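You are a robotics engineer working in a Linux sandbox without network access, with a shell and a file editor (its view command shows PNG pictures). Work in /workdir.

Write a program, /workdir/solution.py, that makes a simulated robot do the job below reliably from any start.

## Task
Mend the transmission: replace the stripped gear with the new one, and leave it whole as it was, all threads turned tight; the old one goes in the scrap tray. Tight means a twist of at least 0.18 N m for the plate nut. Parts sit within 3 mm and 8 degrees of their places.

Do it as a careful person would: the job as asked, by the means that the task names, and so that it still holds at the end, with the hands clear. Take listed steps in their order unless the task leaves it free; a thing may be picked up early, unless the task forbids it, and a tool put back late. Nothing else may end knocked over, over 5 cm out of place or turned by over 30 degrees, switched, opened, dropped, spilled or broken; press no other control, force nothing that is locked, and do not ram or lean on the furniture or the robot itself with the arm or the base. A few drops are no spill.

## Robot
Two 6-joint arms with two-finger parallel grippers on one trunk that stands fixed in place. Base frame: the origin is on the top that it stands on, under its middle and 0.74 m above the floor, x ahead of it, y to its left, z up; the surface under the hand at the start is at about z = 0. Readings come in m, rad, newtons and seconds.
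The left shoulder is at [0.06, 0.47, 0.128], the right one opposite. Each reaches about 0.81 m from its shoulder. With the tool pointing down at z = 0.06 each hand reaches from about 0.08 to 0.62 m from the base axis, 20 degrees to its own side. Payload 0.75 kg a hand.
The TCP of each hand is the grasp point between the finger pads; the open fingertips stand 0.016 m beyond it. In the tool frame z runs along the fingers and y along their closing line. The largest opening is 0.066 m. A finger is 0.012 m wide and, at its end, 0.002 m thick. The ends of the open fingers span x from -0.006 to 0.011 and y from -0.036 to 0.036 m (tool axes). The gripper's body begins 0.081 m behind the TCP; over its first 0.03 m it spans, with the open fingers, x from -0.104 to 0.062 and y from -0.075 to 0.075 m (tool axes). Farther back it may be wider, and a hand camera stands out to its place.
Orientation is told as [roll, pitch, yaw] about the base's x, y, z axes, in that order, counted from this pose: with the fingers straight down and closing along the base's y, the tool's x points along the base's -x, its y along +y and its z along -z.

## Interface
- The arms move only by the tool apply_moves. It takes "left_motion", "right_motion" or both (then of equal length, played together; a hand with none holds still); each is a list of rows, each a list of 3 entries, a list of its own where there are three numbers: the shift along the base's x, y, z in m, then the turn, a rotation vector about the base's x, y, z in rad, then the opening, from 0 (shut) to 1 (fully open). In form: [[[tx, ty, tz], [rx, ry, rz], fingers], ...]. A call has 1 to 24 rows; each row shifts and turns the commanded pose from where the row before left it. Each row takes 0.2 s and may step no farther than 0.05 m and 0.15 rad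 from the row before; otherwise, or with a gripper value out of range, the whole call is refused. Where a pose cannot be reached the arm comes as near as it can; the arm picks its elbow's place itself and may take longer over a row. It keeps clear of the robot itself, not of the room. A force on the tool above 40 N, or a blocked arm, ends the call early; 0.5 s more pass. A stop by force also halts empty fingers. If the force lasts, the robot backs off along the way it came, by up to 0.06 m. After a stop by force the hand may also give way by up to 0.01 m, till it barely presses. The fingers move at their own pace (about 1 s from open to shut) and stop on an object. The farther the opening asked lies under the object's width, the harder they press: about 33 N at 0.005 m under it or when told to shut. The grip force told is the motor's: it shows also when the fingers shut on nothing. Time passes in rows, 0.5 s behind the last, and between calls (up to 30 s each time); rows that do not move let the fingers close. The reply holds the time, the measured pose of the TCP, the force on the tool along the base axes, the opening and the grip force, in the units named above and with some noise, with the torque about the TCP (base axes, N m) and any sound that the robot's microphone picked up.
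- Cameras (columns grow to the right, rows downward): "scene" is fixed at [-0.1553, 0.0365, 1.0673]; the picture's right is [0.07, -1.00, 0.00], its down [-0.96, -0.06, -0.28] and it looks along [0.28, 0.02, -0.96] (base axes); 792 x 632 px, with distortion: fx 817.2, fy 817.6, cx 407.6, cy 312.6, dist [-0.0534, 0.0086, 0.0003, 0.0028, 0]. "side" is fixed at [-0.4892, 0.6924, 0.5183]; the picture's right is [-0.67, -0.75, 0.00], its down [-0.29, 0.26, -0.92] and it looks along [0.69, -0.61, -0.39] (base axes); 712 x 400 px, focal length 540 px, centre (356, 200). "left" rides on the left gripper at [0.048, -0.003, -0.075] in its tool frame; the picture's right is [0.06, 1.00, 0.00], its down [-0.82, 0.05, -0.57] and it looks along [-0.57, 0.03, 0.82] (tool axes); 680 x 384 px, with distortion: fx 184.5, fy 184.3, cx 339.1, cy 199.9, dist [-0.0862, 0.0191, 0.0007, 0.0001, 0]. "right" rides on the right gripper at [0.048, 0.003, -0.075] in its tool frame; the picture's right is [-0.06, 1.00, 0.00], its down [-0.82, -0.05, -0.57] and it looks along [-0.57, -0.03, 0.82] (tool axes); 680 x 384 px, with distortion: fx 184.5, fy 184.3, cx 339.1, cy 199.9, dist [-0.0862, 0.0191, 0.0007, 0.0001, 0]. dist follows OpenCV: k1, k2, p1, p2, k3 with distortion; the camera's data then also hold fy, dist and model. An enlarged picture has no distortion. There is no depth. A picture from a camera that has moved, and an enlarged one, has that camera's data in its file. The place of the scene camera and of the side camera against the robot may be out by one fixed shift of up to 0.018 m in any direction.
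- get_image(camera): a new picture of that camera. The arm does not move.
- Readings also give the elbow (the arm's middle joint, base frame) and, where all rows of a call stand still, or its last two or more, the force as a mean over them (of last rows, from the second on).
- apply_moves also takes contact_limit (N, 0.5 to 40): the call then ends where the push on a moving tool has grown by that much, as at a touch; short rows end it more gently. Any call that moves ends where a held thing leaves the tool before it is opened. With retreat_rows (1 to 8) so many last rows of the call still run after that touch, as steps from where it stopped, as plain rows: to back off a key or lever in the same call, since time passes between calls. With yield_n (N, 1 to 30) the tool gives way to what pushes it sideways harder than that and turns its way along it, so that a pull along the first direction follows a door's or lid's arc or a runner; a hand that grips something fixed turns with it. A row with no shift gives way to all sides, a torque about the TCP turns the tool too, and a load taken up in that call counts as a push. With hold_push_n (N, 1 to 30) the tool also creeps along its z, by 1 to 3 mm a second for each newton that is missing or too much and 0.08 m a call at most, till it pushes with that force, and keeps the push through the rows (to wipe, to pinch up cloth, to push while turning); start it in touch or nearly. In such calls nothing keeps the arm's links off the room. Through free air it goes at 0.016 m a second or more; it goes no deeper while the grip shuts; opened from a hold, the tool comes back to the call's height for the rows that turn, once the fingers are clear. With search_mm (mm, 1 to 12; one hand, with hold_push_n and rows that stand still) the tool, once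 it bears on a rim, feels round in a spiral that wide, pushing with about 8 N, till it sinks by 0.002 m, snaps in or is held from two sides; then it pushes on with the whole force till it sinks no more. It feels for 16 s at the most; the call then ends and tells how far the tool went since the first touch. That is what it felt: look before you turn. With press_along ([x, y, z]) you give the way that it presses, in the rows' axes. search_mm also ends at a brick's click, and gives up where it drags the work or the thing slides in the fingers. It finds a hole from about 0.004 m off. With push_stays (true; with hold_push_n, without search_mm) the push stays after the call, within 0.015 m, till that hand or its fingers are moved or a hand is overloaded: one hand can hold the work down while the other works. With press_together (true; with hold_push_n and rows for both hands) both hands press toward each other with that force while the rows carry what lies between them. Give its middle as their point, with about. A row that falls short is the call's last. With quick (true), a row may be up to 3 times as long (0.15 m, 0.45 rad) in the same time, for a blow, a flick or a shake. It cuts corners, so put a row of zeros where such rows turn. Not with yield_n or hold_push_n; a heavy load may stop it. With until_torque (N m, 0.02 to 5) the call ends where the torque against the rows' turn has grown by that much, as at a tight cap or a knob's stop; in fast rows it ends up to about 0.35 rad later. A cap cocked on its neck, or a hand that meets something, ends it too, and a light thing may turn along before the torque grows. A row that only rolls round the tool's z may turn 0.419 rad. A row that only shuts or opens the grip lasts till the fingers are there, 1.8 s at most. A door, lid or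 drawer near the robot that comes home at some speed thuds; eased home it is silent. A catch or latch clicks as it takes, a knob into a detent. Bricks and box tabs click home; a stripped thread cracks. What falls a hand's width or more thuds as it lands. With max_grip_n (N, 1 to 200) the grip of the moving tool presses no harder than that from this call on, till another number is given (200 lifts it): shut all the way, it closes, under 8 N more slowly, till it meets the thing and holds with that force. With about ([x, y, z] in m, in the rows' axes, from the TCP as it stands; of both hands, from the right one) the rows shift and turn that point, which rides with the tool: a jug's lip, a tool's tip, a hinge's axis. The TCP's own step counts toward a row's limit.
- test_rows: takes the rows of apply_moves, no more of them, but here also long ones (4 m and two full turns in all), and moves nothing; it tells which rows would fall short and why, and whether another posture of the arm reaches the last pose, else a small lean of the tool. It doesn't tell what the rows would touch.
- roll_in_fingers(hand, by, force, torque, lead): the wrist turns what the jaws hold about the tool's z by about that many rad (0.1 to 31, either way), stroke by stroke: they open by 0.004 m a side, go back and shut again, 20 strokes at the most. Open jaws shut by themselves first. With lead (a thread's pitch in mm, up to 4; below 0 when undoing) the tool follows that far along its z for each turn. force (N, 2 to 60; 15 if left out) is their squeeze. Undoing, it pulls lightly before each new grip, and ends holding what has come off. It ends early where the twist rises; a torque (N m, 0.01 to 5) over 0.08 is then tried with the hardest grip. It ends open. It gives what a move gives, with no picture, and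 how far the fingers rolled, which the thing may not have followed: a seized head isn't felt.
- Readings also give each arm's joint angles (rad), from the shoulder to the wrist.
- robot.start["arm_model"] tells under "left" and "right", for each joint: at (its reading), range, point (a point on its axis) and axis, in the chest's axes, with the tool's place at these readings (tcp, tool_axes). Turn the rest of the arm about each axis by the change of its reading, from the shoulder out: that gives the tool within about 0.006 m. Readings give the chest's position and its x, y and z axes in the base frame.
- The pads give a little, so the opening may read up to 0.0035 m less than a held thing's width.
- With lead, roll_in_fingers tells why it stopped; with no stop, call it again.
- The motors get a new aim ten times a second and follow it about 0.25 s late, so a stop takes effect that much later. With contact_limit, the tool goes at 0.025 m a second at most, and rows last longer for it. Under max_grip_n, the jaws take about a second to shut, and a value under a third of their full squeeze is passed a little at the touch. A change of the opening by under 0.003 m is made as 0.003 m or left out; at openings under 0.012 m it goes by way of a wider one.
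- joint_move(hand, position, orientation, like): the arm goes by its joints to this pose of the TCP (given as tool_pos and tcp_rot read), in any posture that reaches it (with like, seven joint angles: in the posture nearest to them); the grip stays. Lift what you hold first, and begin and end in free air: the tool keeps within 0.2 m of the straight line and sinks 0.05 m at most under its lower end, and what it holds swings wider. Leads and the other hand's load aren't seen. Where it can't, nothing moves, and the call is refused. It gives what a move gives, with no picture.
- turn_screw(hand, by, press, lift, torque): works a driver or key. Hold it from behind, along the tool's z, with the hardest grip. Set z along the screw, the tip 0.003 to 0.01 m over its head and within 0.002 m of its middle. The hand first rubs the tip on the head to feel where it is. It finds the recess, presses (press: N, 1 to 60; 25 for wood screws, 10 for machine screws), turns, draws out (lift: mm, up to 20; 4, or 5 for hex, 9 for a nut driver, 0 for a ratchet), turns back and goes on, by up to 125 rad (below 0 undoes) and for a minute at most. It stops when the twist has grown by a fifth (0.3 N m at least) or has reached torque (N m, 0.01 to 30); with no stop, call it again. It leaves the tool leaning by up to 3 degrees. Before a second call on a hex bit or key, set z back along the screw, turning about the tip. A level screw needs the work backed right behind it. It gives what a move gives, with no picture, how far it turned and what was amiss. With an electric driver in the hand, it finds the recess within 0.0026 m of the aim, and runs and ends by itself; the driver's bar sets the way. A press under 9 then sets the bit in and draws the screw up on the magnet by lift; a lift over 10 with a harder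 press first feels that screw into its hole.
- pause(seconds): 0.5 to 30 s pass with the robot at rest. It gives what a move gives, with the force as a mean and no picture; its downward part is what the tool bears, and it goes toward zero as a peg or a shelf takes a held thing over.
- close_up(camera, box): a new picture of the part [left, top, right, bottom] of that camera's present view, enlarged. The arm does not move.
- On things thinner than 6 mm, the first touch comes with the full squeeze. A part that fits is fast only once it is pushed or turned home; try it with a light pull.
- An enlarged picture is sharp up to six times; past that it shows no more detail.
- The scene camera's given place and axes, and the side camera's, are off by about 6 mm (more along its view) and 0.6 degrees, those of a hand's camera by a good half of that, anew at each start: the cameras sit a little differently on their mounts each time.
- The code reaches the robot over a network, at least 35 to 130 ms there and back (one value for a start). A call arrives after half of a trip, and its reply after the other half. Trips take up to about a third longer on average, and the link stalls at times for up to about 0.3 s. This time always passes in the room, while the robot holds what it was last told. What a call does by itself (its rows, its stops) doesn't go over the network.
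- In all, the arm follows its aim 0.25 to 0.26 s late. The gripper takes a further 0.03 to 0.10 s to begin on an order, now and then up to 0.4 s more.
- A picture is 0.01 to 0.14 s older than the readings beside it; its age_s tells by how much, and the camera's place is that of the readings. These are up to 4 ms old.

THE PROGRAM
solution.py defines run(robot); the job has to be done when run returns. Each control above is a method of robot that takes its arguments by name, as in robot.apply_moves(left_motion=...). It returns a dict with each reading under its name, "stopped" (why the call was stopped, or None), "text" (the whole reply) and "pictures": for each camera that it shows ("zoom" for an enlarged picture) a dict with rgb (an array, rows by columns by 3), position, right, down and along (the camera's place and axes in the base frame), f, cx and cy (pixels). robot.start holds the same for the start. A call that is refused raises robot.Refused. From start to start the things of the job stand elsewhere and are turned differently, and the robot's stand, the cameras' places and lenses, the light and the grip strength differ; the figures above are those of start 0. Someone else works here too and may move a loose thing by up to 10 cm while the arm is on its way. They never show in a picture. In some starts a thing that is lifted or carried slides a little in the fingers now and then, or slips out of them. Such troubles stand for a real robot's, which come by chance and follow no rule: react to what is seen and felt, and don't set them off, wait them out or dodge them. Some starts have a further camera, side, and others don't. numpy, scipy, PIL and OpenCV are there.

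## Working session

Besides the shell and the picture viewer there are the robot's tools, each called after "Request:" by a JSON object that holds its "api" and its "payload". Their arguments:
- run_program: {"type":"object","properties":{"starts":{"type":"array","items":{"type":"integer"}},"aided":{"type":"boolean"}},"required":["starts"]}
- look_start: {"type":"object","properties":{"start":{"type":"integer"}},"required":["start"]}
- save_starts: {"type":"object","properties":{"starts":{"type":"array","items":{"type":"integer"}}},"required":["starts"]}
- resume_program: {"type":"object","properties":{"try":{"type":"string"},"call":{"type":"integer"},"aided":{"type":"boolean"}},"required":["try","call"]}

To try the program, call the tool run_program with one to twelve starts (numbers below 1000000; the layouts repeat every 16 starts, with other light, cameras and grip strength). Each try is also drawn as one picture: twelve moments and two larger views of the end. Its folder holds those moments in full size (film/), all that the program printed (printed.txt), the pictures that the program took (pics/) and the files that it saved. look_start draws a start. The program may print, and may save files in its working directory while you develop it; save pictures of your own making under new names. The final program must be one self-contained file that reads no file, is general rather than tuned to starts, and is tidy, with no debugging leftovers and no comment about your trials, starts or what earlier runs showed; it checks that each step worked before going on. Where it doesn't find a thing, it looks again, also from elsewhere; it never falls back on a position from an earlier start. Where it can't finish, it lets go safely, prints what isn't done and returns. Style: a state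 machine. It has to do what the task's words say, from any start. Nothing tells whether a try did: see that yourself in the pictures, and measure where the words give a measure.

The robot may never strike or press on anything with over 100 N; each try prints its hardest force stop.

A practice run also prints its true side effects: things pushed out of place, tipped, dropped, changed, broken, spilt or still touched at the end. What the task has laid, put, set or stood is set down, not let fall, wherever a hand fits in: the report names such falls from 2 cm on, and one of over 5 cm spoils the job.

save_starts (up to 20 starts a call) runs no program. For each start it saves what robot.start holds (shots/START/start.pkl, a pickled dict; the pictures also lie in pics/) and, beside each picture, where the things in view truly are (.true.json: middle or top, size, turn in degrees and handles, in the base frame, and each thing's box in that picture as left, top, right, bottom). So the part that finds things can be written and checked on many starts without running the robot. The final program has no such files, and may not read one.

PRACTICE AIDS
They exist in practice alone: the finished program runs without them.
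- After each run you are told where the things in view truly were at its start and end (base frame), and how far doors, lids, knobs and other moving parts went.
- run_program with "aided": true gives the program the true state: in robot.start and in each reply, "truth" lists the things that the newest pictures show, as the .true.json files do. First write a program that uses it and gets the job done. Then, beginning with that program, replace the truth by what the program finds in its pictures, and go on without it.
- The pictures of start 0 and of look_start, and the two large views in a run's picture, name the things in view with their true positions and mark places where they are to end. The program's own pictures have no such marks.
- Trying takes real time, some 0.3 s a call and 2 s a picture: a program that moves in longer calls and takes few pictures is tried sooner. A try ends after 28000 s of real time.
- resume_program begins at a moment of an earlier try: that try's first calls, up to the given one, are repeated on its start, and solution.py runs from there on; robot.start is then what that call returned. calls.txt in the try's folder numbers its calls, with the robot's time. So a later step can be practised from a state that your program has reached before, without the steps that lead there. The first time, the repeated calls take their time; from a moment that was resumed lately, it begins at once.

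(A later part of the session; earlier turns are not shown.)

Request:
{"api": "resume_program", "payload": {"try": "009_start1", "call": 263, "aided": true}}

```text
start 1: the program ran to its end; ended at 502 s after 253 calls; force stops 13, the hardest at 58 N; side effects: none; picture: runs/010_start1/film.png
truly, at the start (base frame, m): lower sleeve middle [0.14, 0.036, 0.077], turned -90.0 degrees; new gear middle [0.131, 0.242, 0.006], turned -10.0 degrees; brass pinion middle [0.14, 0.074, 0.094], turned -90.0 degrees; output gear middle [0.14, 0.036, 0.09], turned -90.0 degrees; bearing plate middle [0.14, 0.06, 0.112], turned -90.0 degrees; output pulley middle [0.14, 0.036, 0.126], turned -90.0 degrees; plate nut middle [0.14, 0.146, 0.127], turned -90.0 degrees; plate nut middle [0.14, -0.026, 0.127], turned -90.0 degrees; shaft keeper middle [0.14, 0.036, 0.144], turned -90.0 degrees; stripped gear middle [0.14, 0.074, 0.076], turned -90.0 degrees; scrap tray top [0.225, -0.22, 0.004], turned -90.0 degrees; leaflet middle [0.292, 0.328, 0.133], turned -90.0 degrees; scrap tray middle [0.225, -0.22, 0.013], turned -90.0 degrees; pine blank middle [0.4, -0.24, 0.01], turned 91.0 degrees; cordless driver middle [0.533, 0.187, 0.028], turned 90.0 degrees; driver chuck middle [0.45, 0.281, 0.028], turned to 0.0 degrees (shut 0.0, open 360.0)
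truly, at the end (base frame, m): lower sleeve middle [0.14, 0.036, 0.077], turned -90.0 degrees; new gear middle [0.131, 0.242, 0.006], turned -10.0 degrees; brass pinion middle [0.026, 0.218, 0.012], turned -90.0 degrees; output gear middle [-0.013, -0.141, 0.006], turned -90.0 degrees; gear spacer middle [0.047, -0.229, 0.005], turned -90.0 degrees; bearing plate middle [0.114, -0.211, 0.005], turned -90.0 degrees; output pulley middle [-0.016, -0.203, 0.009], turned -90.0 degrees; plate nut middle [0.017, 0.151, 0.01], turned -44.0 degrees; plate nut middle [0.048, -0.293, 0.01], turned -9.0 degrees; shaft keeper middle [-0.016, -0.267, 0.008], turned -90.0 degrees; stripped gear middle [0.225, -0.22, 0.01], turned -29.0 degrees; scrap tray top [0.225, -0.219, 0.004], turned -90.0 degrees; scrap tray middle [0.225, -0.219, 0.013], turned -90.0 degrees; leaflet middle [0.292, 0.328, 0.133], turned -90.0 degrees; pine blank middle [0.4, -0.24, 0.01], turned 91.0 degrees; pine blank middle [0.4, -0.35, 0.01], turned 83.0 degrees
truly, parts that move: driver chuck turns from 0 (shut) to 360 (open) degrees: 0 at the start, 0 to 0 on the way, 0 at the end; wood screw turns from 0 (shut) to 3240 (open) degrees: 0 at the start, 0 to 0 on the way, 0 at the end; cordless driver trigger slides from 0 (shut) to 7 (open) mm: -0 at the start, -0 to -0 on the way, -0 at the end
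saved 41
saved 129
saved 179
saved 223
saved 254
```

```bash
cd /workdir; cut -c1-170 $(ls -d runs/* | tail -1)/log.txt | grep -v "survey t" | head -150
```

```text
  look bare plate 0.54 160 strain 1.0 moved [ 0.2  0.7 -2.9] [-0.04 -0.02 -0.13] [ 0.07  0.02  0.11 -2.15  2.28 -3.97] [ 2.1  2.8 -0.5]
  look bare plate 0.73 194 strain 19.4 moved [ 0.2 -2.   1. ] [-0.19 -0.3   0.17] [ 0.   -0.42  0.66 -2.08  1.83 -3.94] [ 2.   1.5 -0.5]
===== plate
10 r move<reach<take t311 [137.7  60.7 172.6] [ 0.1  0.1 89.9] lag [-2.5  1.6  5.5] F [-2.1, -10.2, -3.7] Mz -0.03 w 0.0602 0.0 
11 r move<reach<take t312 [139.4  60.9 180.8] [-0.1 -0.4 89.9] lag [-0.8 -0.3  9.7] F [-0.6, -6.9, -2.4] Mz -0.01 w 0.0602 0.1 
  look plate above 0.74 218 strain 8.1 moved [ 0.1 -1.7  1. ] [-0.01  0.21  0.01] [-0.03 -0.25  0.11 -2.1   2.4  -4.13] [ 1.6  0.8 -0.7]
14 r move<settle<reach<take t312 [139.8  60.5 177.6] [-0.1 -0.3 89.9] lag [-2.  -0.6  6.5] F [1.2, 4.1, 2.7] Mz 0.02 w 0.0602 0.0 
15 r move<reach<take t314 [138.7  57.2 135.1] [ 0.1 -0.  90. ] lag [-1.7  1.7 16. ] F [1.5, 10.0, 2.6] Mz -0.01 w 0.0602 0.1 
  look plate near 0.77 191 strain 2.7 moved [0.1 0.4 0.7] [-0.    0.02 -0.08] [-0.05 -0.2  -0.15 -2.11  2.64 -4.23] [ 1.6  1.1 -0.9]
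17 r move<reach<take t315 [140.1  59.4 119.7] [-0.1  0.9 90.1] lag [-1.5  1.5  1.7] F [0.2, -1.0, 1.8] Mz 0.01 w 0.0602 0.1 
18 r move<settle<reach<take t316 [139.4  59.2 120.2] [-0.1  0.2 90.1] lag [-1.8  2.3 18.9] F [1.9, 12.9, 0.9] Mz -0.01 w 0.0602 0.1 
19 r move<settle<reach<take t317 [140.2  59.1 120.6] [-0.3  0.2 90.1] lag [-1.3  3.6 14.4] F [-0.2, -1.7, -1.2] Mz 0.02 w 0.0602 0.0 
20 r move<settle<reach<take t318 [140.1  60.3 120.6] [-0.2 -0.2 90.1] lag [-2.1  3.   7.3] F [-0.7, -7.5, -1.8] Mz 0.0 w 0.0602 0.1 
22 r set_fingers<take t320 [140.   61.2 122.3] [-0.3 -0.4 90.1] lag [-1.7  1.9 11.4] F [1.3, 10.3, 5.5] Mz 0.03 w 0.0435 32.6 
25 r move<carry<take t321 [140.2  61.7 134.9] [-0.3 -0.7 90.1] lag [-1.9  2.5 11.2] F [0.2, -3.6, -3.1] Mz -0.01 w 0.0435 32.6 
26 r move<carry<take t322 [139.9  60.9 144.6] [-0.2 -0.  90. ] lag [-1.6  1.8  6.7] F [-2.3, -10.2, -4.3] Mz 0.02 w 0.0435 33.0 
27 r move<carry<take t323 [140.1  61.2 166.9] [-0.2  0.  89.8] lag [-2.1  1.3  8. ] F [-0.9, -9.4, -4.1] Mz 0.0 w 0.0435 32.9 
31 r move<carry<take t325 [138.9 -19.9 181.9] [-0.  -0.3 90. ] lag [-0.9 -1.5 12.9] F [1.6, 8.8, -0.8] Mz 0.0 w 0.0435 33.1 
32 r move<carry<take t326 [ 116.9 -211.4  172.9] [-0.1 -0.9 90.1] lag [-2.4 -0.5  1.2] F [0.2, 4.3, -0.6] Mz 0.02 w 0.0435 32.7 
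33 r move<carry<take t329 [ 113.7 -214.1   26.8] [ 0.   0.4 89.6] lag [-2.2  1.7 -2.6] F [-0.2, 0.1, 0.4] Mz 0.02 w 0.0435 32.8 
34 r move<settle<carry<take t329 [ 114.6 -211.2   20.2] [-0.1  0.2 90. ] lag [-1.   5.2 -1. ] F [-0.9, -2.0, 0.0] Mz 0.01 w 0.0435 32.4 
35 r move<carry<take t331 [ 114.8 -210.6   16.3] [-0.2  0.2 89.8] lag [-1.5  1.9 -7. ] F [-2.9, -10.2, 31.2] Mz -0.14 w 0.0435 32.5 
36 r set_fingers<carry<take t332 [ 114.8 -210.4   16.4] [-0.3  0.2 89.7] lag [-1.1  5.1  2.8] F [0.1, -0.5, -2.1] Mz -0.04 w 0.0573 0.2 
38 r move<carry<take t334 [ 113.7 -208.9   61. ] [-0.4 -0.7 89.5] lag [-0.1  6.1  5. ] F [1.3, 0.6, -3.6] Mz -0.01 w 0.0573 0.1 
40 r move<carry<take t335 [ 115.8 -208.4  180.2] [-0.1 -0.3 90.3] lag [-2.   2.3  6.1] F [-0.7, 1.2, -3.5] Mz -0.01 w 0.0573 0.1 
  look open 0.84 146 strain 1.6 moved [ 0.3 -1.5  0.2] [ 0.    0.26 -0.01] [-0.07 -0.34  0.04 -2.15  2.85 -4.19] [ 1.8  1.  -0.9]
  look open 0.9 133 strain 2.7 moved [-0.5 -0.3 -0.6] [ 0.08  0.08 -0.07] [-0.02 -0.36  0.16 -2.13  2.85 -4.2 ] [ 1.8  1.  -1. ]
  look open 0.82 138 strain 2.7 moved [-0.3  0.5  0.1] [-0.    0.01 -0.03] [ 0.03 -0.31  0.04 -2.13  2.92 -4.15] [ 1.9  1.1 -1. ]
  look open 0.85 123 strain 2.3 moved [ 0.9 -0.1  0.2] [ 0.07 -0.05  0.09] [-0.08 -0.45  0.2  -2.14  2.81 -4.17] [ 1.9  1.4 -1.2]
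  look open 0.89 128 strain 2.9 moved [-0.6  0.  -0.4] [ 0.07 -0.09  0.07] [-0.   -0.38  0.15 -2.14  2.9  -4.  ] [ 2.   1.3 -1.2]
===== spacer
64 r move<reach<take t352 [141.7  36.8 180. ] [-0.3  0.2 89.6] lag [-2.3  1.   4.2] F [-1.5, -9.7, -3.5] Mz 0.03 w 0.0349 0.1 
65 r move<reach<take t352 [139.8  34.3 178.9] [ 0.  -0.1 90. ] lag [-2.5 -0.  15.6] F [2.2, 11.9, 2.1] Mz -0.01 w 0.0349 0.0 
  look spacer above 0.83 114 strain 0.4 moved [ 0.1 -0.1  0. ] [ 0.01  0.01 -0.08] [-0.01 -0.38  0.16 -2.14  2.91 -4.09] [ 2.   1.3 -1.2]
68 r move<settle<reach<take t353 [139.5  35.5 180.8] [ 0.   0.  90.1] lag [-1.7  1.7  3.6] F [-2.5, -9.4, -3.6] Mz -0.01 w 0.0349 0.0 
69 r move<reach<take t355 [139.7  35.  124.9] [-0.   0.1 90.1] lag [-1.6  1.5  2.4] F [0.6, 2.0, 2.3] Mz -0.02 w 0.0349 0.0 
  look spacer near 0.72 67 strain 0.3 moved [-0.  -0.1 -0.2] [ 0.01  0.01 -0.05] [-0.01 -0.4   0.22 -2.15  2.88 -4.13] [ 2.   1.3 -1.2]
71 r move<reach<take t356 [139.7  36.  121.6] [-0.1 -0.2 90.2] lag [-1.6  1.4 -0.5] F [-0.5, 0.9, 1.7] Mz -0.02 w 0.0349 0.0 
72 r move<settle<reach<take t357 [139.8  35.9 114.1] [-0.1 -0.1 90.3] lag [-1.6  1.1 -0.1] F [0.0, 0.6, 1.4] Mz -0.02 w 0.0349 0.0 
74 r set_fingers<take t358 [139.5  35.5 113.9] [-0.   0.  90.4] lag [-1.5  2.4  8.9] F [0.9, 4.9, 1.5] Mz 0.02 w 0.0198 32.4 
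77 r move<carry<take t360 [139.5  35.2 119.4] [-0.   0.1 90.4] lag [-1.7  2.9 19.8] F [0.0, 3.1, -2.9] Mz -0.01 w 0.0198 33.1 
78 r move<carry<take t361 [140.1  35.5 134.1] [-0.4  0.3 90.5] lag [-1.4  2.5 19.2] F [-0.5, 1.7, -3.4] Mz -0.01 w 0.0198 32.8 
79 r move<carry<take t364 [139.4  37.2 170.8] [-0.1  0.3 90.3] lag [-0.8  0.9  7.1] F [-0.2, -5.6, -2.7] Mz 0.0 w 0.0198 33.2 
83 r move<carry<take t366 [  51.7 -231.3  183.2] [ 0.1 -1.4 90. ] lag [-3.5 -1.6 -1.4] F [0.5, 4.3, 1.1] Mz 0.03 w 0.0198 33.0 
84 r move<carry<take t368 [  49.9 -232.5   32.6] [-0.   0.4 89.8] lag [-1.7 -0.1 -4.9] F [-0.2, 0.3, 2.9] Mz -0.02 w 0.0198 32.9 
85 r move<settle<carry<take t369 [  49.6 -231.2   22.8] [-0.2  0.3 90.1] lag [-0.9  0.6 -4.3] F [-0.5, 0.8, 2.9] Mz -0.01 w 0.0198 32.7 
86 r move<carry<take t371 [  49.6 -230.9   16.1] [-0.2 -0.1 90.1] lag [-1.2  0.7 -5.4] F [-0.8, -3.1, 16.1] Mz 0.05 w 0.0198 32.5 
87 r set_fingers<carry<take t372 [  48.9 -230.9   15.8] [-0.1 -0.3 90.1] lag [-1.7  2.8  0.3] F [0.1, 4.2, -1.4] Mz -0.02 w 0.0339 0.0 
89 r move<carry<take t374 [  48.2 -231.5   56.5] [ 0.2 -0.8 90. ] lag [-2.1  5.2  3.7] F [-0.3, 1.1, -3.7] Mz -0.02 w 0.0339 0.0 
91 r move<carry<take t375 [  50.4 -228.9  178.9] [ 0.  -0.3 90. ] lag [-1.6  2.5  4.9] F [-1.0, 1.4, -3.7] Mz 0.01 w 0.0339 0.0 
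===== output
93 r move<reach<take t377 [138.2  36.2 166.4] [ 0.   1.1 90.3] lag [-0.6  4.   7.1] F [-1.4, -8.6, -1.6] Mz -0.03 w 0.0589 0.1 
94 r move<reach<take t378 [138.   37.4 177.4] [ 0.   0.6 90.3] lag [ 0.1  0.5 21.5] F [0.4, 2.8, -1.9] Mz -0.01 w 0.0589 0.1 
  look output above 0.86 146 strain 0.1 moved [ 0.4 -0.1  0.2] [ 0.01 -0.05  0.11] [-0.05 -0.47  0.3  -2.15  2.82 -4.07] [ 2.   1.3 -1.2]
97 r move<settle<reach<take t379 [141.1  36.7 182.7] [ 0.1 -0.4 89.8] lag [-1.2 -0.3 16.6] F [1.9, 13.2, 3.2] Mz -0.03 w 0.0589 0.0 
98 r move<reach<take t381 [140.4  35.1 111.3] [ 0.1  0.1 90. ] lag [-3.1  2.6  0.6] F [1.2, 0.2, 1.7] Mz 0.0 w 0.0589 0.1 
  look output near 0.74 88 strain 3.4 moved [-0.6 -0.2  0.1] [ 0.06 -0.09 -0.11] [ 0.02 -0.65  0.58 -2.2   2.61 -4.12] [ 2.   1.4 -1.2]
100 r move<reach<take t382 [139.9  35.7 105.8] [-0.  -0.  90.2] lag [-2.2  2.6  0.4] F [0.6, 1.0, 2.2] Mz 0.01 w 0.0589 0.2 
101 r move<settle<reach<take t383 [140.1  36.7 101.6] [ 0.   0.1 90.2] lag [-2.3  1.7 -0.1] F [0.5, 0.7, 3.7] Mz 0.01 w 0.0589 0.1 
102 r move<settle<reach<take t384 [139.6  36.1 102.2] [-0.1 -0.  90.2] lag [-1.9  2.1 16.3] F [2.3, 10.8, 0.3] Mz 0.02 w 0.0589 0.0 
104 r set_fingers<take t386 [139.5  36.3 102.8] [-0.1 -0.1 90.2] lag [-2.2  3.1 10.1] F [-0.4, 0.7, -0.1] Mz -0.02 w 0.0435 32.9 
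107 r move<carry<take t387 [139.9  36.7 112.1] [-0.2  0.1 90.1] lag [-2.4  4.1 21. ] F [0.0, 0.0, -4.7] Mz 0.0 w 0.0435 33.0 
108 r move<carry<take t388 [139.4  36.4 124.2] [-0.2 -0.1 90.2] lag [-1.4  3.1 22.9] F [-0.5, 2.0, -5.3] Mz -0.03 w 0.0435 32.1 
109 r move<carry<take t391 [140.1  36.9 172.8] [ 0.   0.3 90. ] lag [-1.6  2.3  6.9] F [-1.1, -9.3, -4.6] Mz -0.02 w 0.0435 33.0 
113 r move<carry<take t393 [  -8.2 -143.6  182.2] [ 0.2 -0.9 89.9] lag [-3.5  0.8  3.3] F [-2.7, 5.2, 0.2] Mz 0.02 w 0.0435 32.8 
114 r move<carry<take t395 [ -10.2 -143.4   31.9] [ 0.1  0.2 90. ] lag [-2.5  2.8 -2.4] F [0.2, 1.1, 2.1] Mz -0.04 w 0.0435 32.9 
115 r move<settle<carry<take t396 [ -10.1 -142.5   27. ] [-0.   0.3 90.1] lag [-2.9  8.2 -2.8] F [0.1, -2.1, 0.4] Mz -0.05 w 0.0435 33.6 ["right hand out of reach, approa
116 r move<settle<carry<take t397 [ -10.2 -142.5   27. ] [-0.   0.4 90.1] lag [-3.6 11.7 -0.4] F [0.5, -1.3, 0.6] Mz -0.02 w 0.0435 33.1 ["right hand out of reach, approa
117 r move<settle<carry<take t398 [ -10.2 -142.5   26.9] [-0.   0.4 90.1] lag [-3.6 11.6 -0.3] F [0.1, -1.3, 1.2] Mz 0.02 w 0.0435 32.5 ["right hand out of reach, approac
118 r move<settle<carry<take t398 [ -10.2 -142.5   26.9] [-0.   0.4 90.1] lag [-3.6 11.6 -0.3] F [0.3, -2.2, 1.0] Mz -0.01 w 0.0435 33.0 ["right hand out of reach, approa
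119 r move<settle<carry<take t399 [ -10.2 -142.5   26.9] [-0.   0.4 90.1] lag [-3.6 11.6 -0.3] F [0.7, -1.1, 0.8] Mz -0.01 w 0.0435 32.9 ["right hand out of reach, approa
120 r move<settle<carry<take t400 [ -10.2 -142.4   26.9] [-0.   0.4 90.1] lag [-3.6 11.5 -0.2] F [0.4, -1.7, 0.0] Mz 0.01 w 0.0435 32.2 ["right hand out of reach, approac
121 r move<settle<carry<take t401 [ -10.2 -142.5   25.8] [-0.   0.5 90.1] lag [-2.8  8.2 -1.5] F [0.2, -3.4, 0.8] Mz -0.01 w 0.0435 32.1 ["right hand out of reach, approa
122 r move<settle<carry<take t401 [ -10.2 -142.4   25.6] [-0.   0.4 90.1] lag [-2.8  8.1 -1.3] F [0.4, -2.4, 0.4] Mz -0.01 w 0.0435 32.8 ["right hand out of reach, approa
123 r move<carry<take t403 [ -10. -143.   17.] [-0.2  0.8 90.3] lag [-2.2  5.3 -3. ] F [1.6, -7.5, 20.3] Mz -0.04 w 0.0435 32.5 
124 r set_fingers<carry<take t404 [ -10.3 -142.3   17. ] [-0.3  0.5 90.4] lag [-3.6  5.8  5.3] F [-0.2, -1.7, 0.2] Mz -0.01 w 0.0576 0.2 
126 r move<carry<take t405 [  -9.5 -143.8   18.4] [-0.6  1.  90.2] lag [-5.8 10.9 52.8] F [0.4, -0.3, -4.6] Mz -0.04 w 0.0576 0.0 ["right hand out of reach, approached as
128 r move<carry<take t406 [  -9.5 -143.6   18.6] [-0.6  1.  90.2] lag [ -5.    8.  176.9] F [0.1, 0.5, -3.8] Mz -0.03 w 0.0576 0.1 ["right hand out of reach, approached 
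130 r move t408 [  97.4 -267.1  259.9] [-0.1 -1.9 90.3] lag [ 1.5 -1.2  0.9] F [-0.3, 1.6, -1.7] Mz 0.01 w 0.0576 0.1 
  look half 0.89 151 strain 0.8 moved [-0.6 -1.7 -0.4] [-0.01 -0.05  0.13] [ 1.49 -0.56  0.74 -3.63 -0.77  2.31] [-0.5 -5.  -0.8]
  look half 0.88 134 strain 2.3 moved [-0.1  0.4 -0.2] [-0.06  0.07 -0.03] [ 1.47 -0.56  0.78 -3.62 -0.73  2.28] [-0.7 -5.  -0.7]
  look half 0.73 124 strain 0.1 moved [-0.   0.1 -0.1] [ 0.02 -0.    0.03] [ 1.46 -0.56  0.8  -3.62 -0.76  2.24] [-0.7 -4.9 -0.7]
  look half 0.89 123 strain 2.4 moved [ 0.9 -0.3  0. ] [ 0.01  0.02 -0.08] [ 1.31 -0.68  0.92 -3.62 -0.75  2.17] [-0.7 -6.  -0.8]
  look half 0.9 145 strain 0.2 moved [-0.1 -0.2  0. ] [0.   0.04 0.02] [ 1.33 -0.65  0.88 -3.63 -0.69  2.17] [-0.7 -6.1 -0.9]
===== pinion
151 l move<reach<take t421 [141.1  73.7 170.6] [  0.3  -0.1 -90.1] lag [-0.6 -3.4  1.9] F [0.6, 1.3, -1.3] Mz 0.0 w 0.0442 0.1 
152 l move<reach<take t422 [139.9  73.5 170.6] [ -0.   -0.2 -90. ] lag [-1.2 -3.   1.7] F [-1.0, 0.3, -0.6] Mz 0.06 w 0.0442 0.0 
  look pinion above 0.87 132 strain 0.3 moved [ 0. -0.  0.] [-0.    0.04  0.  ] [ 1.33 -0.64  0.86 -3.64 -0.65  2.17] [-0.7 -6.2 -0.8]
155 l move<reach<take t424 [140.4  73.9 119.5] [  0.1   0.3 -90.2] lag [-0.9 -2.2 -4.6] F [1.1, -2.1, 3.3] Mz -0.01 w 0.0442 0.0 
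  look pinion near 0.88 69 strain 1.3 moved [-0.   0.3 -0.6] [ 0.03  0.15 -0.  ] [ 1.33 -0.51  0.78 -3.63 -0.55  2.17] [-0.7 -5.8 -0.9]
157 l move<reach<take t425 [139.5  74.1 112.8] [ -0.1  -0.1 -90.1] lag [-0.9 -2.7  0.3] F [0.6, -5.3, 1.1] Mz -0.07 w 0.0442 0.1 
158 l move<settle<reach<take t426 [139.9  73.9 109. ] [  0.1  -0.4 -90.2] lag [-0.6 -2.3 -5.5] F [-1.0, -1.1, 2.5] Mz -0.02 w 0.0442 0.2 
160 l set_fingers<take t427 [139.7  73.7 108.7] [  0.   -0.5 -90.1] lag [-0.4 -3.9  1.9] F [0.5, -3.2, 0.4] Mz -0.02 w 0.0285 32.0 
163 l move<carry<take t428 [139.5  74.1 114.7] [  0.   -0.6 -90.1] lag [-0.1 -5.6 10.7] F [1.0, -2.4, -5.3] Mz 0.04 w 0.0285 33.0 
164 l move<carry<take t430 [139.8  73.9 128. ] [ -0.    0.1 -90.1] lag [ 0.2 -5.  11.4] F [-0.3, 0.6, -4.5] Mz 0.0 w 0.0285 33.5 
165 l move<carry<take t432 [139.9  72.8 168. ] [ -0.    0.1 -89.9] lag [-0.8 -3.5 10.7] F [0.6, -1.1, -5.2] Mz 0.04 w 0.0285 33.1 
169 l move<carry<take t434 [ 31.9 220.5 175.1] [ -0.3  -0.8 -90. ] lag [-3.7 -0.4 -2. ] F [-1.3, -4.4, -1.2] Mz 0.0 w 0.0285 33.1 
170 l move<carry<take t436 [ 28.7 223.9  39.5] [  0.2   0.4 -90.2] lag [-1.  -2.5 -5.3] F [0.1, -1.1, 1.0] Mz -0.02 w 0.0285 32.9 
171 l move<settle<carry<take t437 [ 28.9 220.6  32. ] [  0.1   0.2 -90. ] lag [ 0.5 -2.3 -5.8] F [-0.4, -0.6, 2.2] Mz 0.0 w 0.0285 33.6 
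172 l move<carry<take t439 [ 29.8 220.2  25.2] [  0.1   0.1 -89.9] lag [ 0.6 -2.2 -7.1] F [-1.4, 1.0, 9.5] Mz -0.03 w 0.0285 32.8 
173 l set_fingers<carry<take t440 [ 29.5 220.2  25.4] [  0.    0.1 -89.9] lag [-0.5 -5.3 -1.4] F [-0.2, -2.3, -3.2] Mz 0.01 w 0.0422 0.1 
175 l move<carry<take t442 [ 29.4 219.6  67.9] [ -0.   -0.4 -89.5] lag [-1.3 -7.2  1.3] F [1.0, -0.9, -5.0] Mz 0.02 w 0.0422 0.0 
177 l move<carry<take t443 [ 28.9 219.6 179.6] [ -0.3  -0.3 -90.3] lag [-0.8 -6.   2.5] F [-0.5, -0.5, -3.9] Mz 0.02 w 0.0422 0.0 
179 l move t444 [100.5 266.2 250.2] [ -0.1  -0.  -89.6] lag [ 1.8 -1.4  2.1] F [-0.7, -0.4, -3.3] Mz 0.04 w 0.0422 0.0 
180 r move t447 [145.6  -1.5 161.4] [-1.1 -0.3 -0. ] lag [-1.7  4.5  1.7] F [-2.1, -10.1, -0.8] Mz 0.03 w 0.057 0.2 
===== old
181 r move<reach<take t448 [141.1  -4.8 163.6] [-4.8 -0.3 -7.5] lag [ -4.2  81.6 -14.1] F [0.3, -0.5, 8.8] Mz 0.07 w 0.0646 0.1 ['stops so far: 1, the hardest at 46 N', '
182 r move<reach<take t449 [136.2  -4.  165. ] [ -6.8  -1.3 -15.9] lag [  0.7  80.8 -15.1] F [-0.2, 0.0, 8.8] Mz -0.02 w 0.0643 0.1 ['stops so far: 2, the hardest at 46 N
  look old above 0.81 120 strain 1.1 moved [-0.8  2.2 -1.2] [ 0.03 -0.02 -0.1 ] [ 0.15 -0.09 -0.1  -2.2   2.77 -4.1 ] [ 1.9  1.4 -1.2]
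185 r move<settle<reach<take t450 [129.6  -0.7 162.6] [ -8.2  -2.7 -24.3] lag [  7.5  78.5 -11.9] F [1.0, 7.3, 2.8] Mz 0.0 w 0.064 0.2 ['stops so far: 3, the hardest at 4
186 r move<settle<reach<take t451 [124.5   1.5 163.4] [ -8.9  -4.2 -32.3] lag [ 15.   76.  -12.5] F [-0.1, 1.5, 8.5] Mz -0.09 w 0.0643 0.0 ['stops so far: 4, the hardest 
187 r move<settle<reach<take t452 [120.6   3.5 164.2] [ -9.3  -5.6 -38.8] lag [ 19.9  75.4 -13. ] F [-0.7, 1.8, 8.6] Mz -0.06 w 0.065 0.1 ['stops so far: 5, the hardest a
188 r move<settle<reach<take t453 [117.    5.8 164.6] [ -9.4  -6.8 -44.4] lag [ 23.4  73.  -13.2] F [0.9, 8.7, 3.0] Mz -0.02 w 0.0646 0.1 ['stops so far: 6, the hardest a
189 r move<settle<reach<take t454 [113.8   8.9 164. ] [ -9.3  -8.  -50.1] lag [ 26.6  70.3 -12.6] F [0.0, 7.3, 2.2] Mz 0.01 w 0.0624 0.0 ['stops so far: 7, the hardest at
190 r move<settle<reach<take t455 [109.2  13.1 162.2] [ -8.9  -8.8 -54. ] lag [ 31.3  66.  -10.9] F [0.8, 9.8, 2.8] Mz 0.0 w 0.0637 0.1 ['stops so far: 8, the hardest at 
191 r move<settle<reach<take t456 [105.   19.2 161.3] [ -7.8  -8.8 -58.5] lag [ 35.6  59.7 -10. ] F [-0.2, 11.0, 8.4] Mz -0.02 w 0.0656 0.1 ['stops so far: 9, the hardest
192 r move<settle<reach<take t457 [116.7  28.3 150.3] [ -6.9  -8.7 -61.2] lag [23.5 50.5  0.9] F [6.6, 26.6, -0.6] Mz 0.34 w 0.0637 6.4 ['stops so far: 10, the hardest at
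193 r move<reach<take t459 [116.4  44.9 128.2] [ -3.1  -3.9 -64. ] lag [ 23.2  30.1 -33.6] F [-2.0, -7.8, -1.6] Mz -0.02 w 0.0659 0.1 ['stops so far: 11, the hardest at 5
  look old near 0.84 97 strain 4.2 moved [ 0.5  1.4 -0.7] [-0.11  0.19  0.13] [ 0.09  0.04 -0.23 -2.2   2.55 -4.11] [ 1.7  1.7 -1.2]
195 r move<reach<take t461 [118.2  48.2 127.6] [ -3.   -3.7 -65.5] lag [ 21.8  31.  -34.5] F [0.8, 3.0, 4.3] Mz -0.11 w 0.065 0.0 ['stops so far: 12, the hardest at 58 N'
196 r move<settle<reach<take t462 [118.9  48.1 127.3] [ -2.7  -3.7 -65.8] lag [ 20.6  26.8 -44.8] F [-0.1, -1.6, 0.3] Mz -0.01 w 0.0656 0.2 ['stops so far: 13, the hardes
197 r move<settle<reach<take t463 [142.   74.2  85.5] [ -0.1  -0.2 -60.2] lag [-2.7  5.1  2.2] F [-1.1, -9.1, -0.8] Mz -0.04 w 0.0659 0.1 ['stops so far: 13, the hardest 
198 r move<settle<reach<take t464 [140.3  72.7  86.3] [  0.1   0.1 -60. ] lag [-5.8  3.8 16.2] F [1.9, 11.7, 0.7] Mz -0.01 w 0.0659 0.1 ['stops so far: 13, the hardest at
199 r move<settle<reach<take t464 [138.9  73.5  87.5] [ -0.3   0.4 -60.1] lag [-3.4  4.2  2.4] F [-1.8, -9.7, -1.1] Mz 0.02 w 0.0659 0.0 ['stops so far: 13, the hardest a
200 r move<settle<reach<take t465 [140.2  73.6  88.2] [ -0.1   0.  -60. ] lag [-3.2  4.1  2.1] F [-0.8, -10.2, -1.6] Mz -0.01 w 0.0659 0.1 ['stops so far: 13, the hardest
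202 r set_fingers<take t467 [140.1  73.7  88.2] [ -0.1  -0.  -60. ] lag [-3.5  3.8  9. ] F [-0.6, 1.6, 0.0] Mz -0.01 w 0.0518 32.9 ['stops so far: 13, the hardest at 58 N
205 r move<carry<take t468 [139.9  74.  101.4] [ -0.1  -0.  -60. ] lag [-3.5  4.4 15.6] F [-1.0, -7.5, -5.6] Mz 0.01 w 0.0518 33.0 ['stops so far: 13, the hardest at 58 N
206 r move<carry<take t469 [139.7  74.1 110.2] [ -0.1  -0.  -60. ] lag [-3.4  3.8 20.6] F [-0.1, -1.4, -4.3] Mz -0.01 w 0.0518 33.0 ['stops so far: 13, the hardest at 58 
207 r move<carry<take t472 [139.7  74.6 148.3] [ -0.2  -0.2 -59.8] lag [-3.2  2.5  3.7] F [-1.8, -12.3, -4.3] Mz 0.04 w 0.0518 33.1 ['stops so far: 13, the hardest at 58 
211 r move<carry<take t473 [207.9  41.4 150. ] [  0.   -0.1 -60.7] lag [-10.4   3.3  16.6] F [3.7, 11.7, -0.6] Mz 0.01 w 0.0518 33.0 ['stops so far: 13, the hardest at 58
212 r move<carry<take t474 [222.9 -97.9 153.4] [0.5 0.2 0.2] lag [-4.9  0.5  8.7] F [2.1, 7.1, -0.7] Mz 0.02 w 0.0518 32.6 ['stops so far: 13, the hardest at 58 N']
213 r move<carry<take t476 [ 224.9 -219.4  152. ] [0.6 0.1 0.5] lag [-3.6 -0.   3.9] F [3.2, 5.1, -0.9] Mz -0.03 w 0.0518 32.9 ['stops so far: 13, the hardest at 58 N']
214 r move<carry<take t478 [ 222.2 -224.    37. ] [-0.5  0.2  0.3] lag [-2.6  3.7 -4.5] F [0.5, 1.1, 0.3] Mz 0.03 w 0.0518 32.6 ['stops so far: 13, the hardest at 58 N']
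215 r move<settle<carry<take t478 [ 225.  -220.3   29. ] [-0.1 -0.1  0.4] lag [-1.2  5.4 -3.5] F [-0.1, -1.5, 0.0] Mz -0.02 w 0.0518 32.9 ['stops so far: 13, the hardest 
216 r move<carry<take t480 [ 225.2 -220.2   23. ] [ 0.1 -0.3  0.1] lag [-3.4  2.7 -8.2] F [-2.4, -3.5, 18.1] Mz -0.04 w 0.0518 33.1 ['stops so far: 13, the hardest at 58 
217 r set_fingers<carry<take t481 [ 224.8 -219.5   23.6] [ 0.2 -0.3  0.3] lag [-0.9  5.6  1.2] F [-0.5, 0.6, -1.3] Mz 0.06 w 0.0659 0.0 ['stops so far: 13, the hardest at
219 r move<carry<take t483 [ 226.5 -215.9   68.1] [ 1.  -0.7 -0.1] lag [-1.1  4.7  4.5] F [1.2, 1.2, -4.9] Mz -0.07 w 0.0659 0.0 ['stops so far: 13, the hardest at 58 N']
221 r move<carry<take t484 [ 225.9 -218.   179.3] [ 0.4 -0.3 -0.5] lag [-2.6  1.9  6.2] F [-0.2, 0.5, -3.7] Mz 0.0 w 0.0659 0.1 ['stops so far: 13, the hardest at 58 N']
223 r move t486 [ 101.1 -269.6  253.1] [-0.  -0.1 89.3] lag [-4.1 -0.8  1.2] F [-0.3, 0.7, -3.4] Mz -0.03 w 0.0659 0.1 ['stops so far: 13, the hardest at 58 N']
  look empty 0.91 154 strain 0.3 moved [-0.4 -0.7  0.9] [-0.01 -0.03  0.1 ] [ 1.41 -0.42  0.5  -3.63 -0.38  2.15] [-0.7 -5.7 -0.9]
  look empty 0.87 132 strain 0.4 moved [-0.1  0.1  0.3] [ 0.05 -0.04  0.06] [ 1.41 -0.54  0.6  -3.63 -0.42  2.1 ] [-0.7 -6.  -0.9]
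  look empty 0.74 126 strain 1.2 moved [-0.2  0.1 -0.4] [ 0.01 -0.01 -0.08] [ 1.45 -0.5   0.64 -3.64 -0.51  2.22] [-0.7 -5.5 -0.9]
  look empty 0.92 128 strain 2.8 moved [ 1.  -0.2 -0. ] [ 0.01  0.03 -0.06] [ 1.28 -0.58  0.74 -3.65 -0.5   2.1 ] [-0.8 -6.4 -1. ]
  look empty 0.91 144 strain 0.5 moved [-0.2 -0.2 -0.1] [0.01 0.03 0.05] [ 1.31 -0.55  0.69 -3.65 -0.46  2.08] [-0.8 -6.5 -1. ]
  look empty 0.85 122 strain 0.6 moved [-0.2  0.1 -0.1] [0.   0.06 0.01] [ 1.34 -0.53  0.71 -3.66 -0.43  2.11] [-0.8 -6.6 -1. ]
  look empty 0.95 110 strain 1.3 moved [-0.1  0.2 -0.4] [ 0.01  0.08 -0.01] [ 1.35 -0.43  0.64 -3.66 -0.39  2.12] [-0.8 -6.2 -1.1]
252 l move t502 [139.7  74.9 179.7] [ -0.1   0.4 -89.7] lag [ 0.8 -1.8 14. ] F [0.5, 0.0, -3.3] Mz 0.05 w 0.0659 0.1 ['stops so far: 13, the hardest at 58 N']
```

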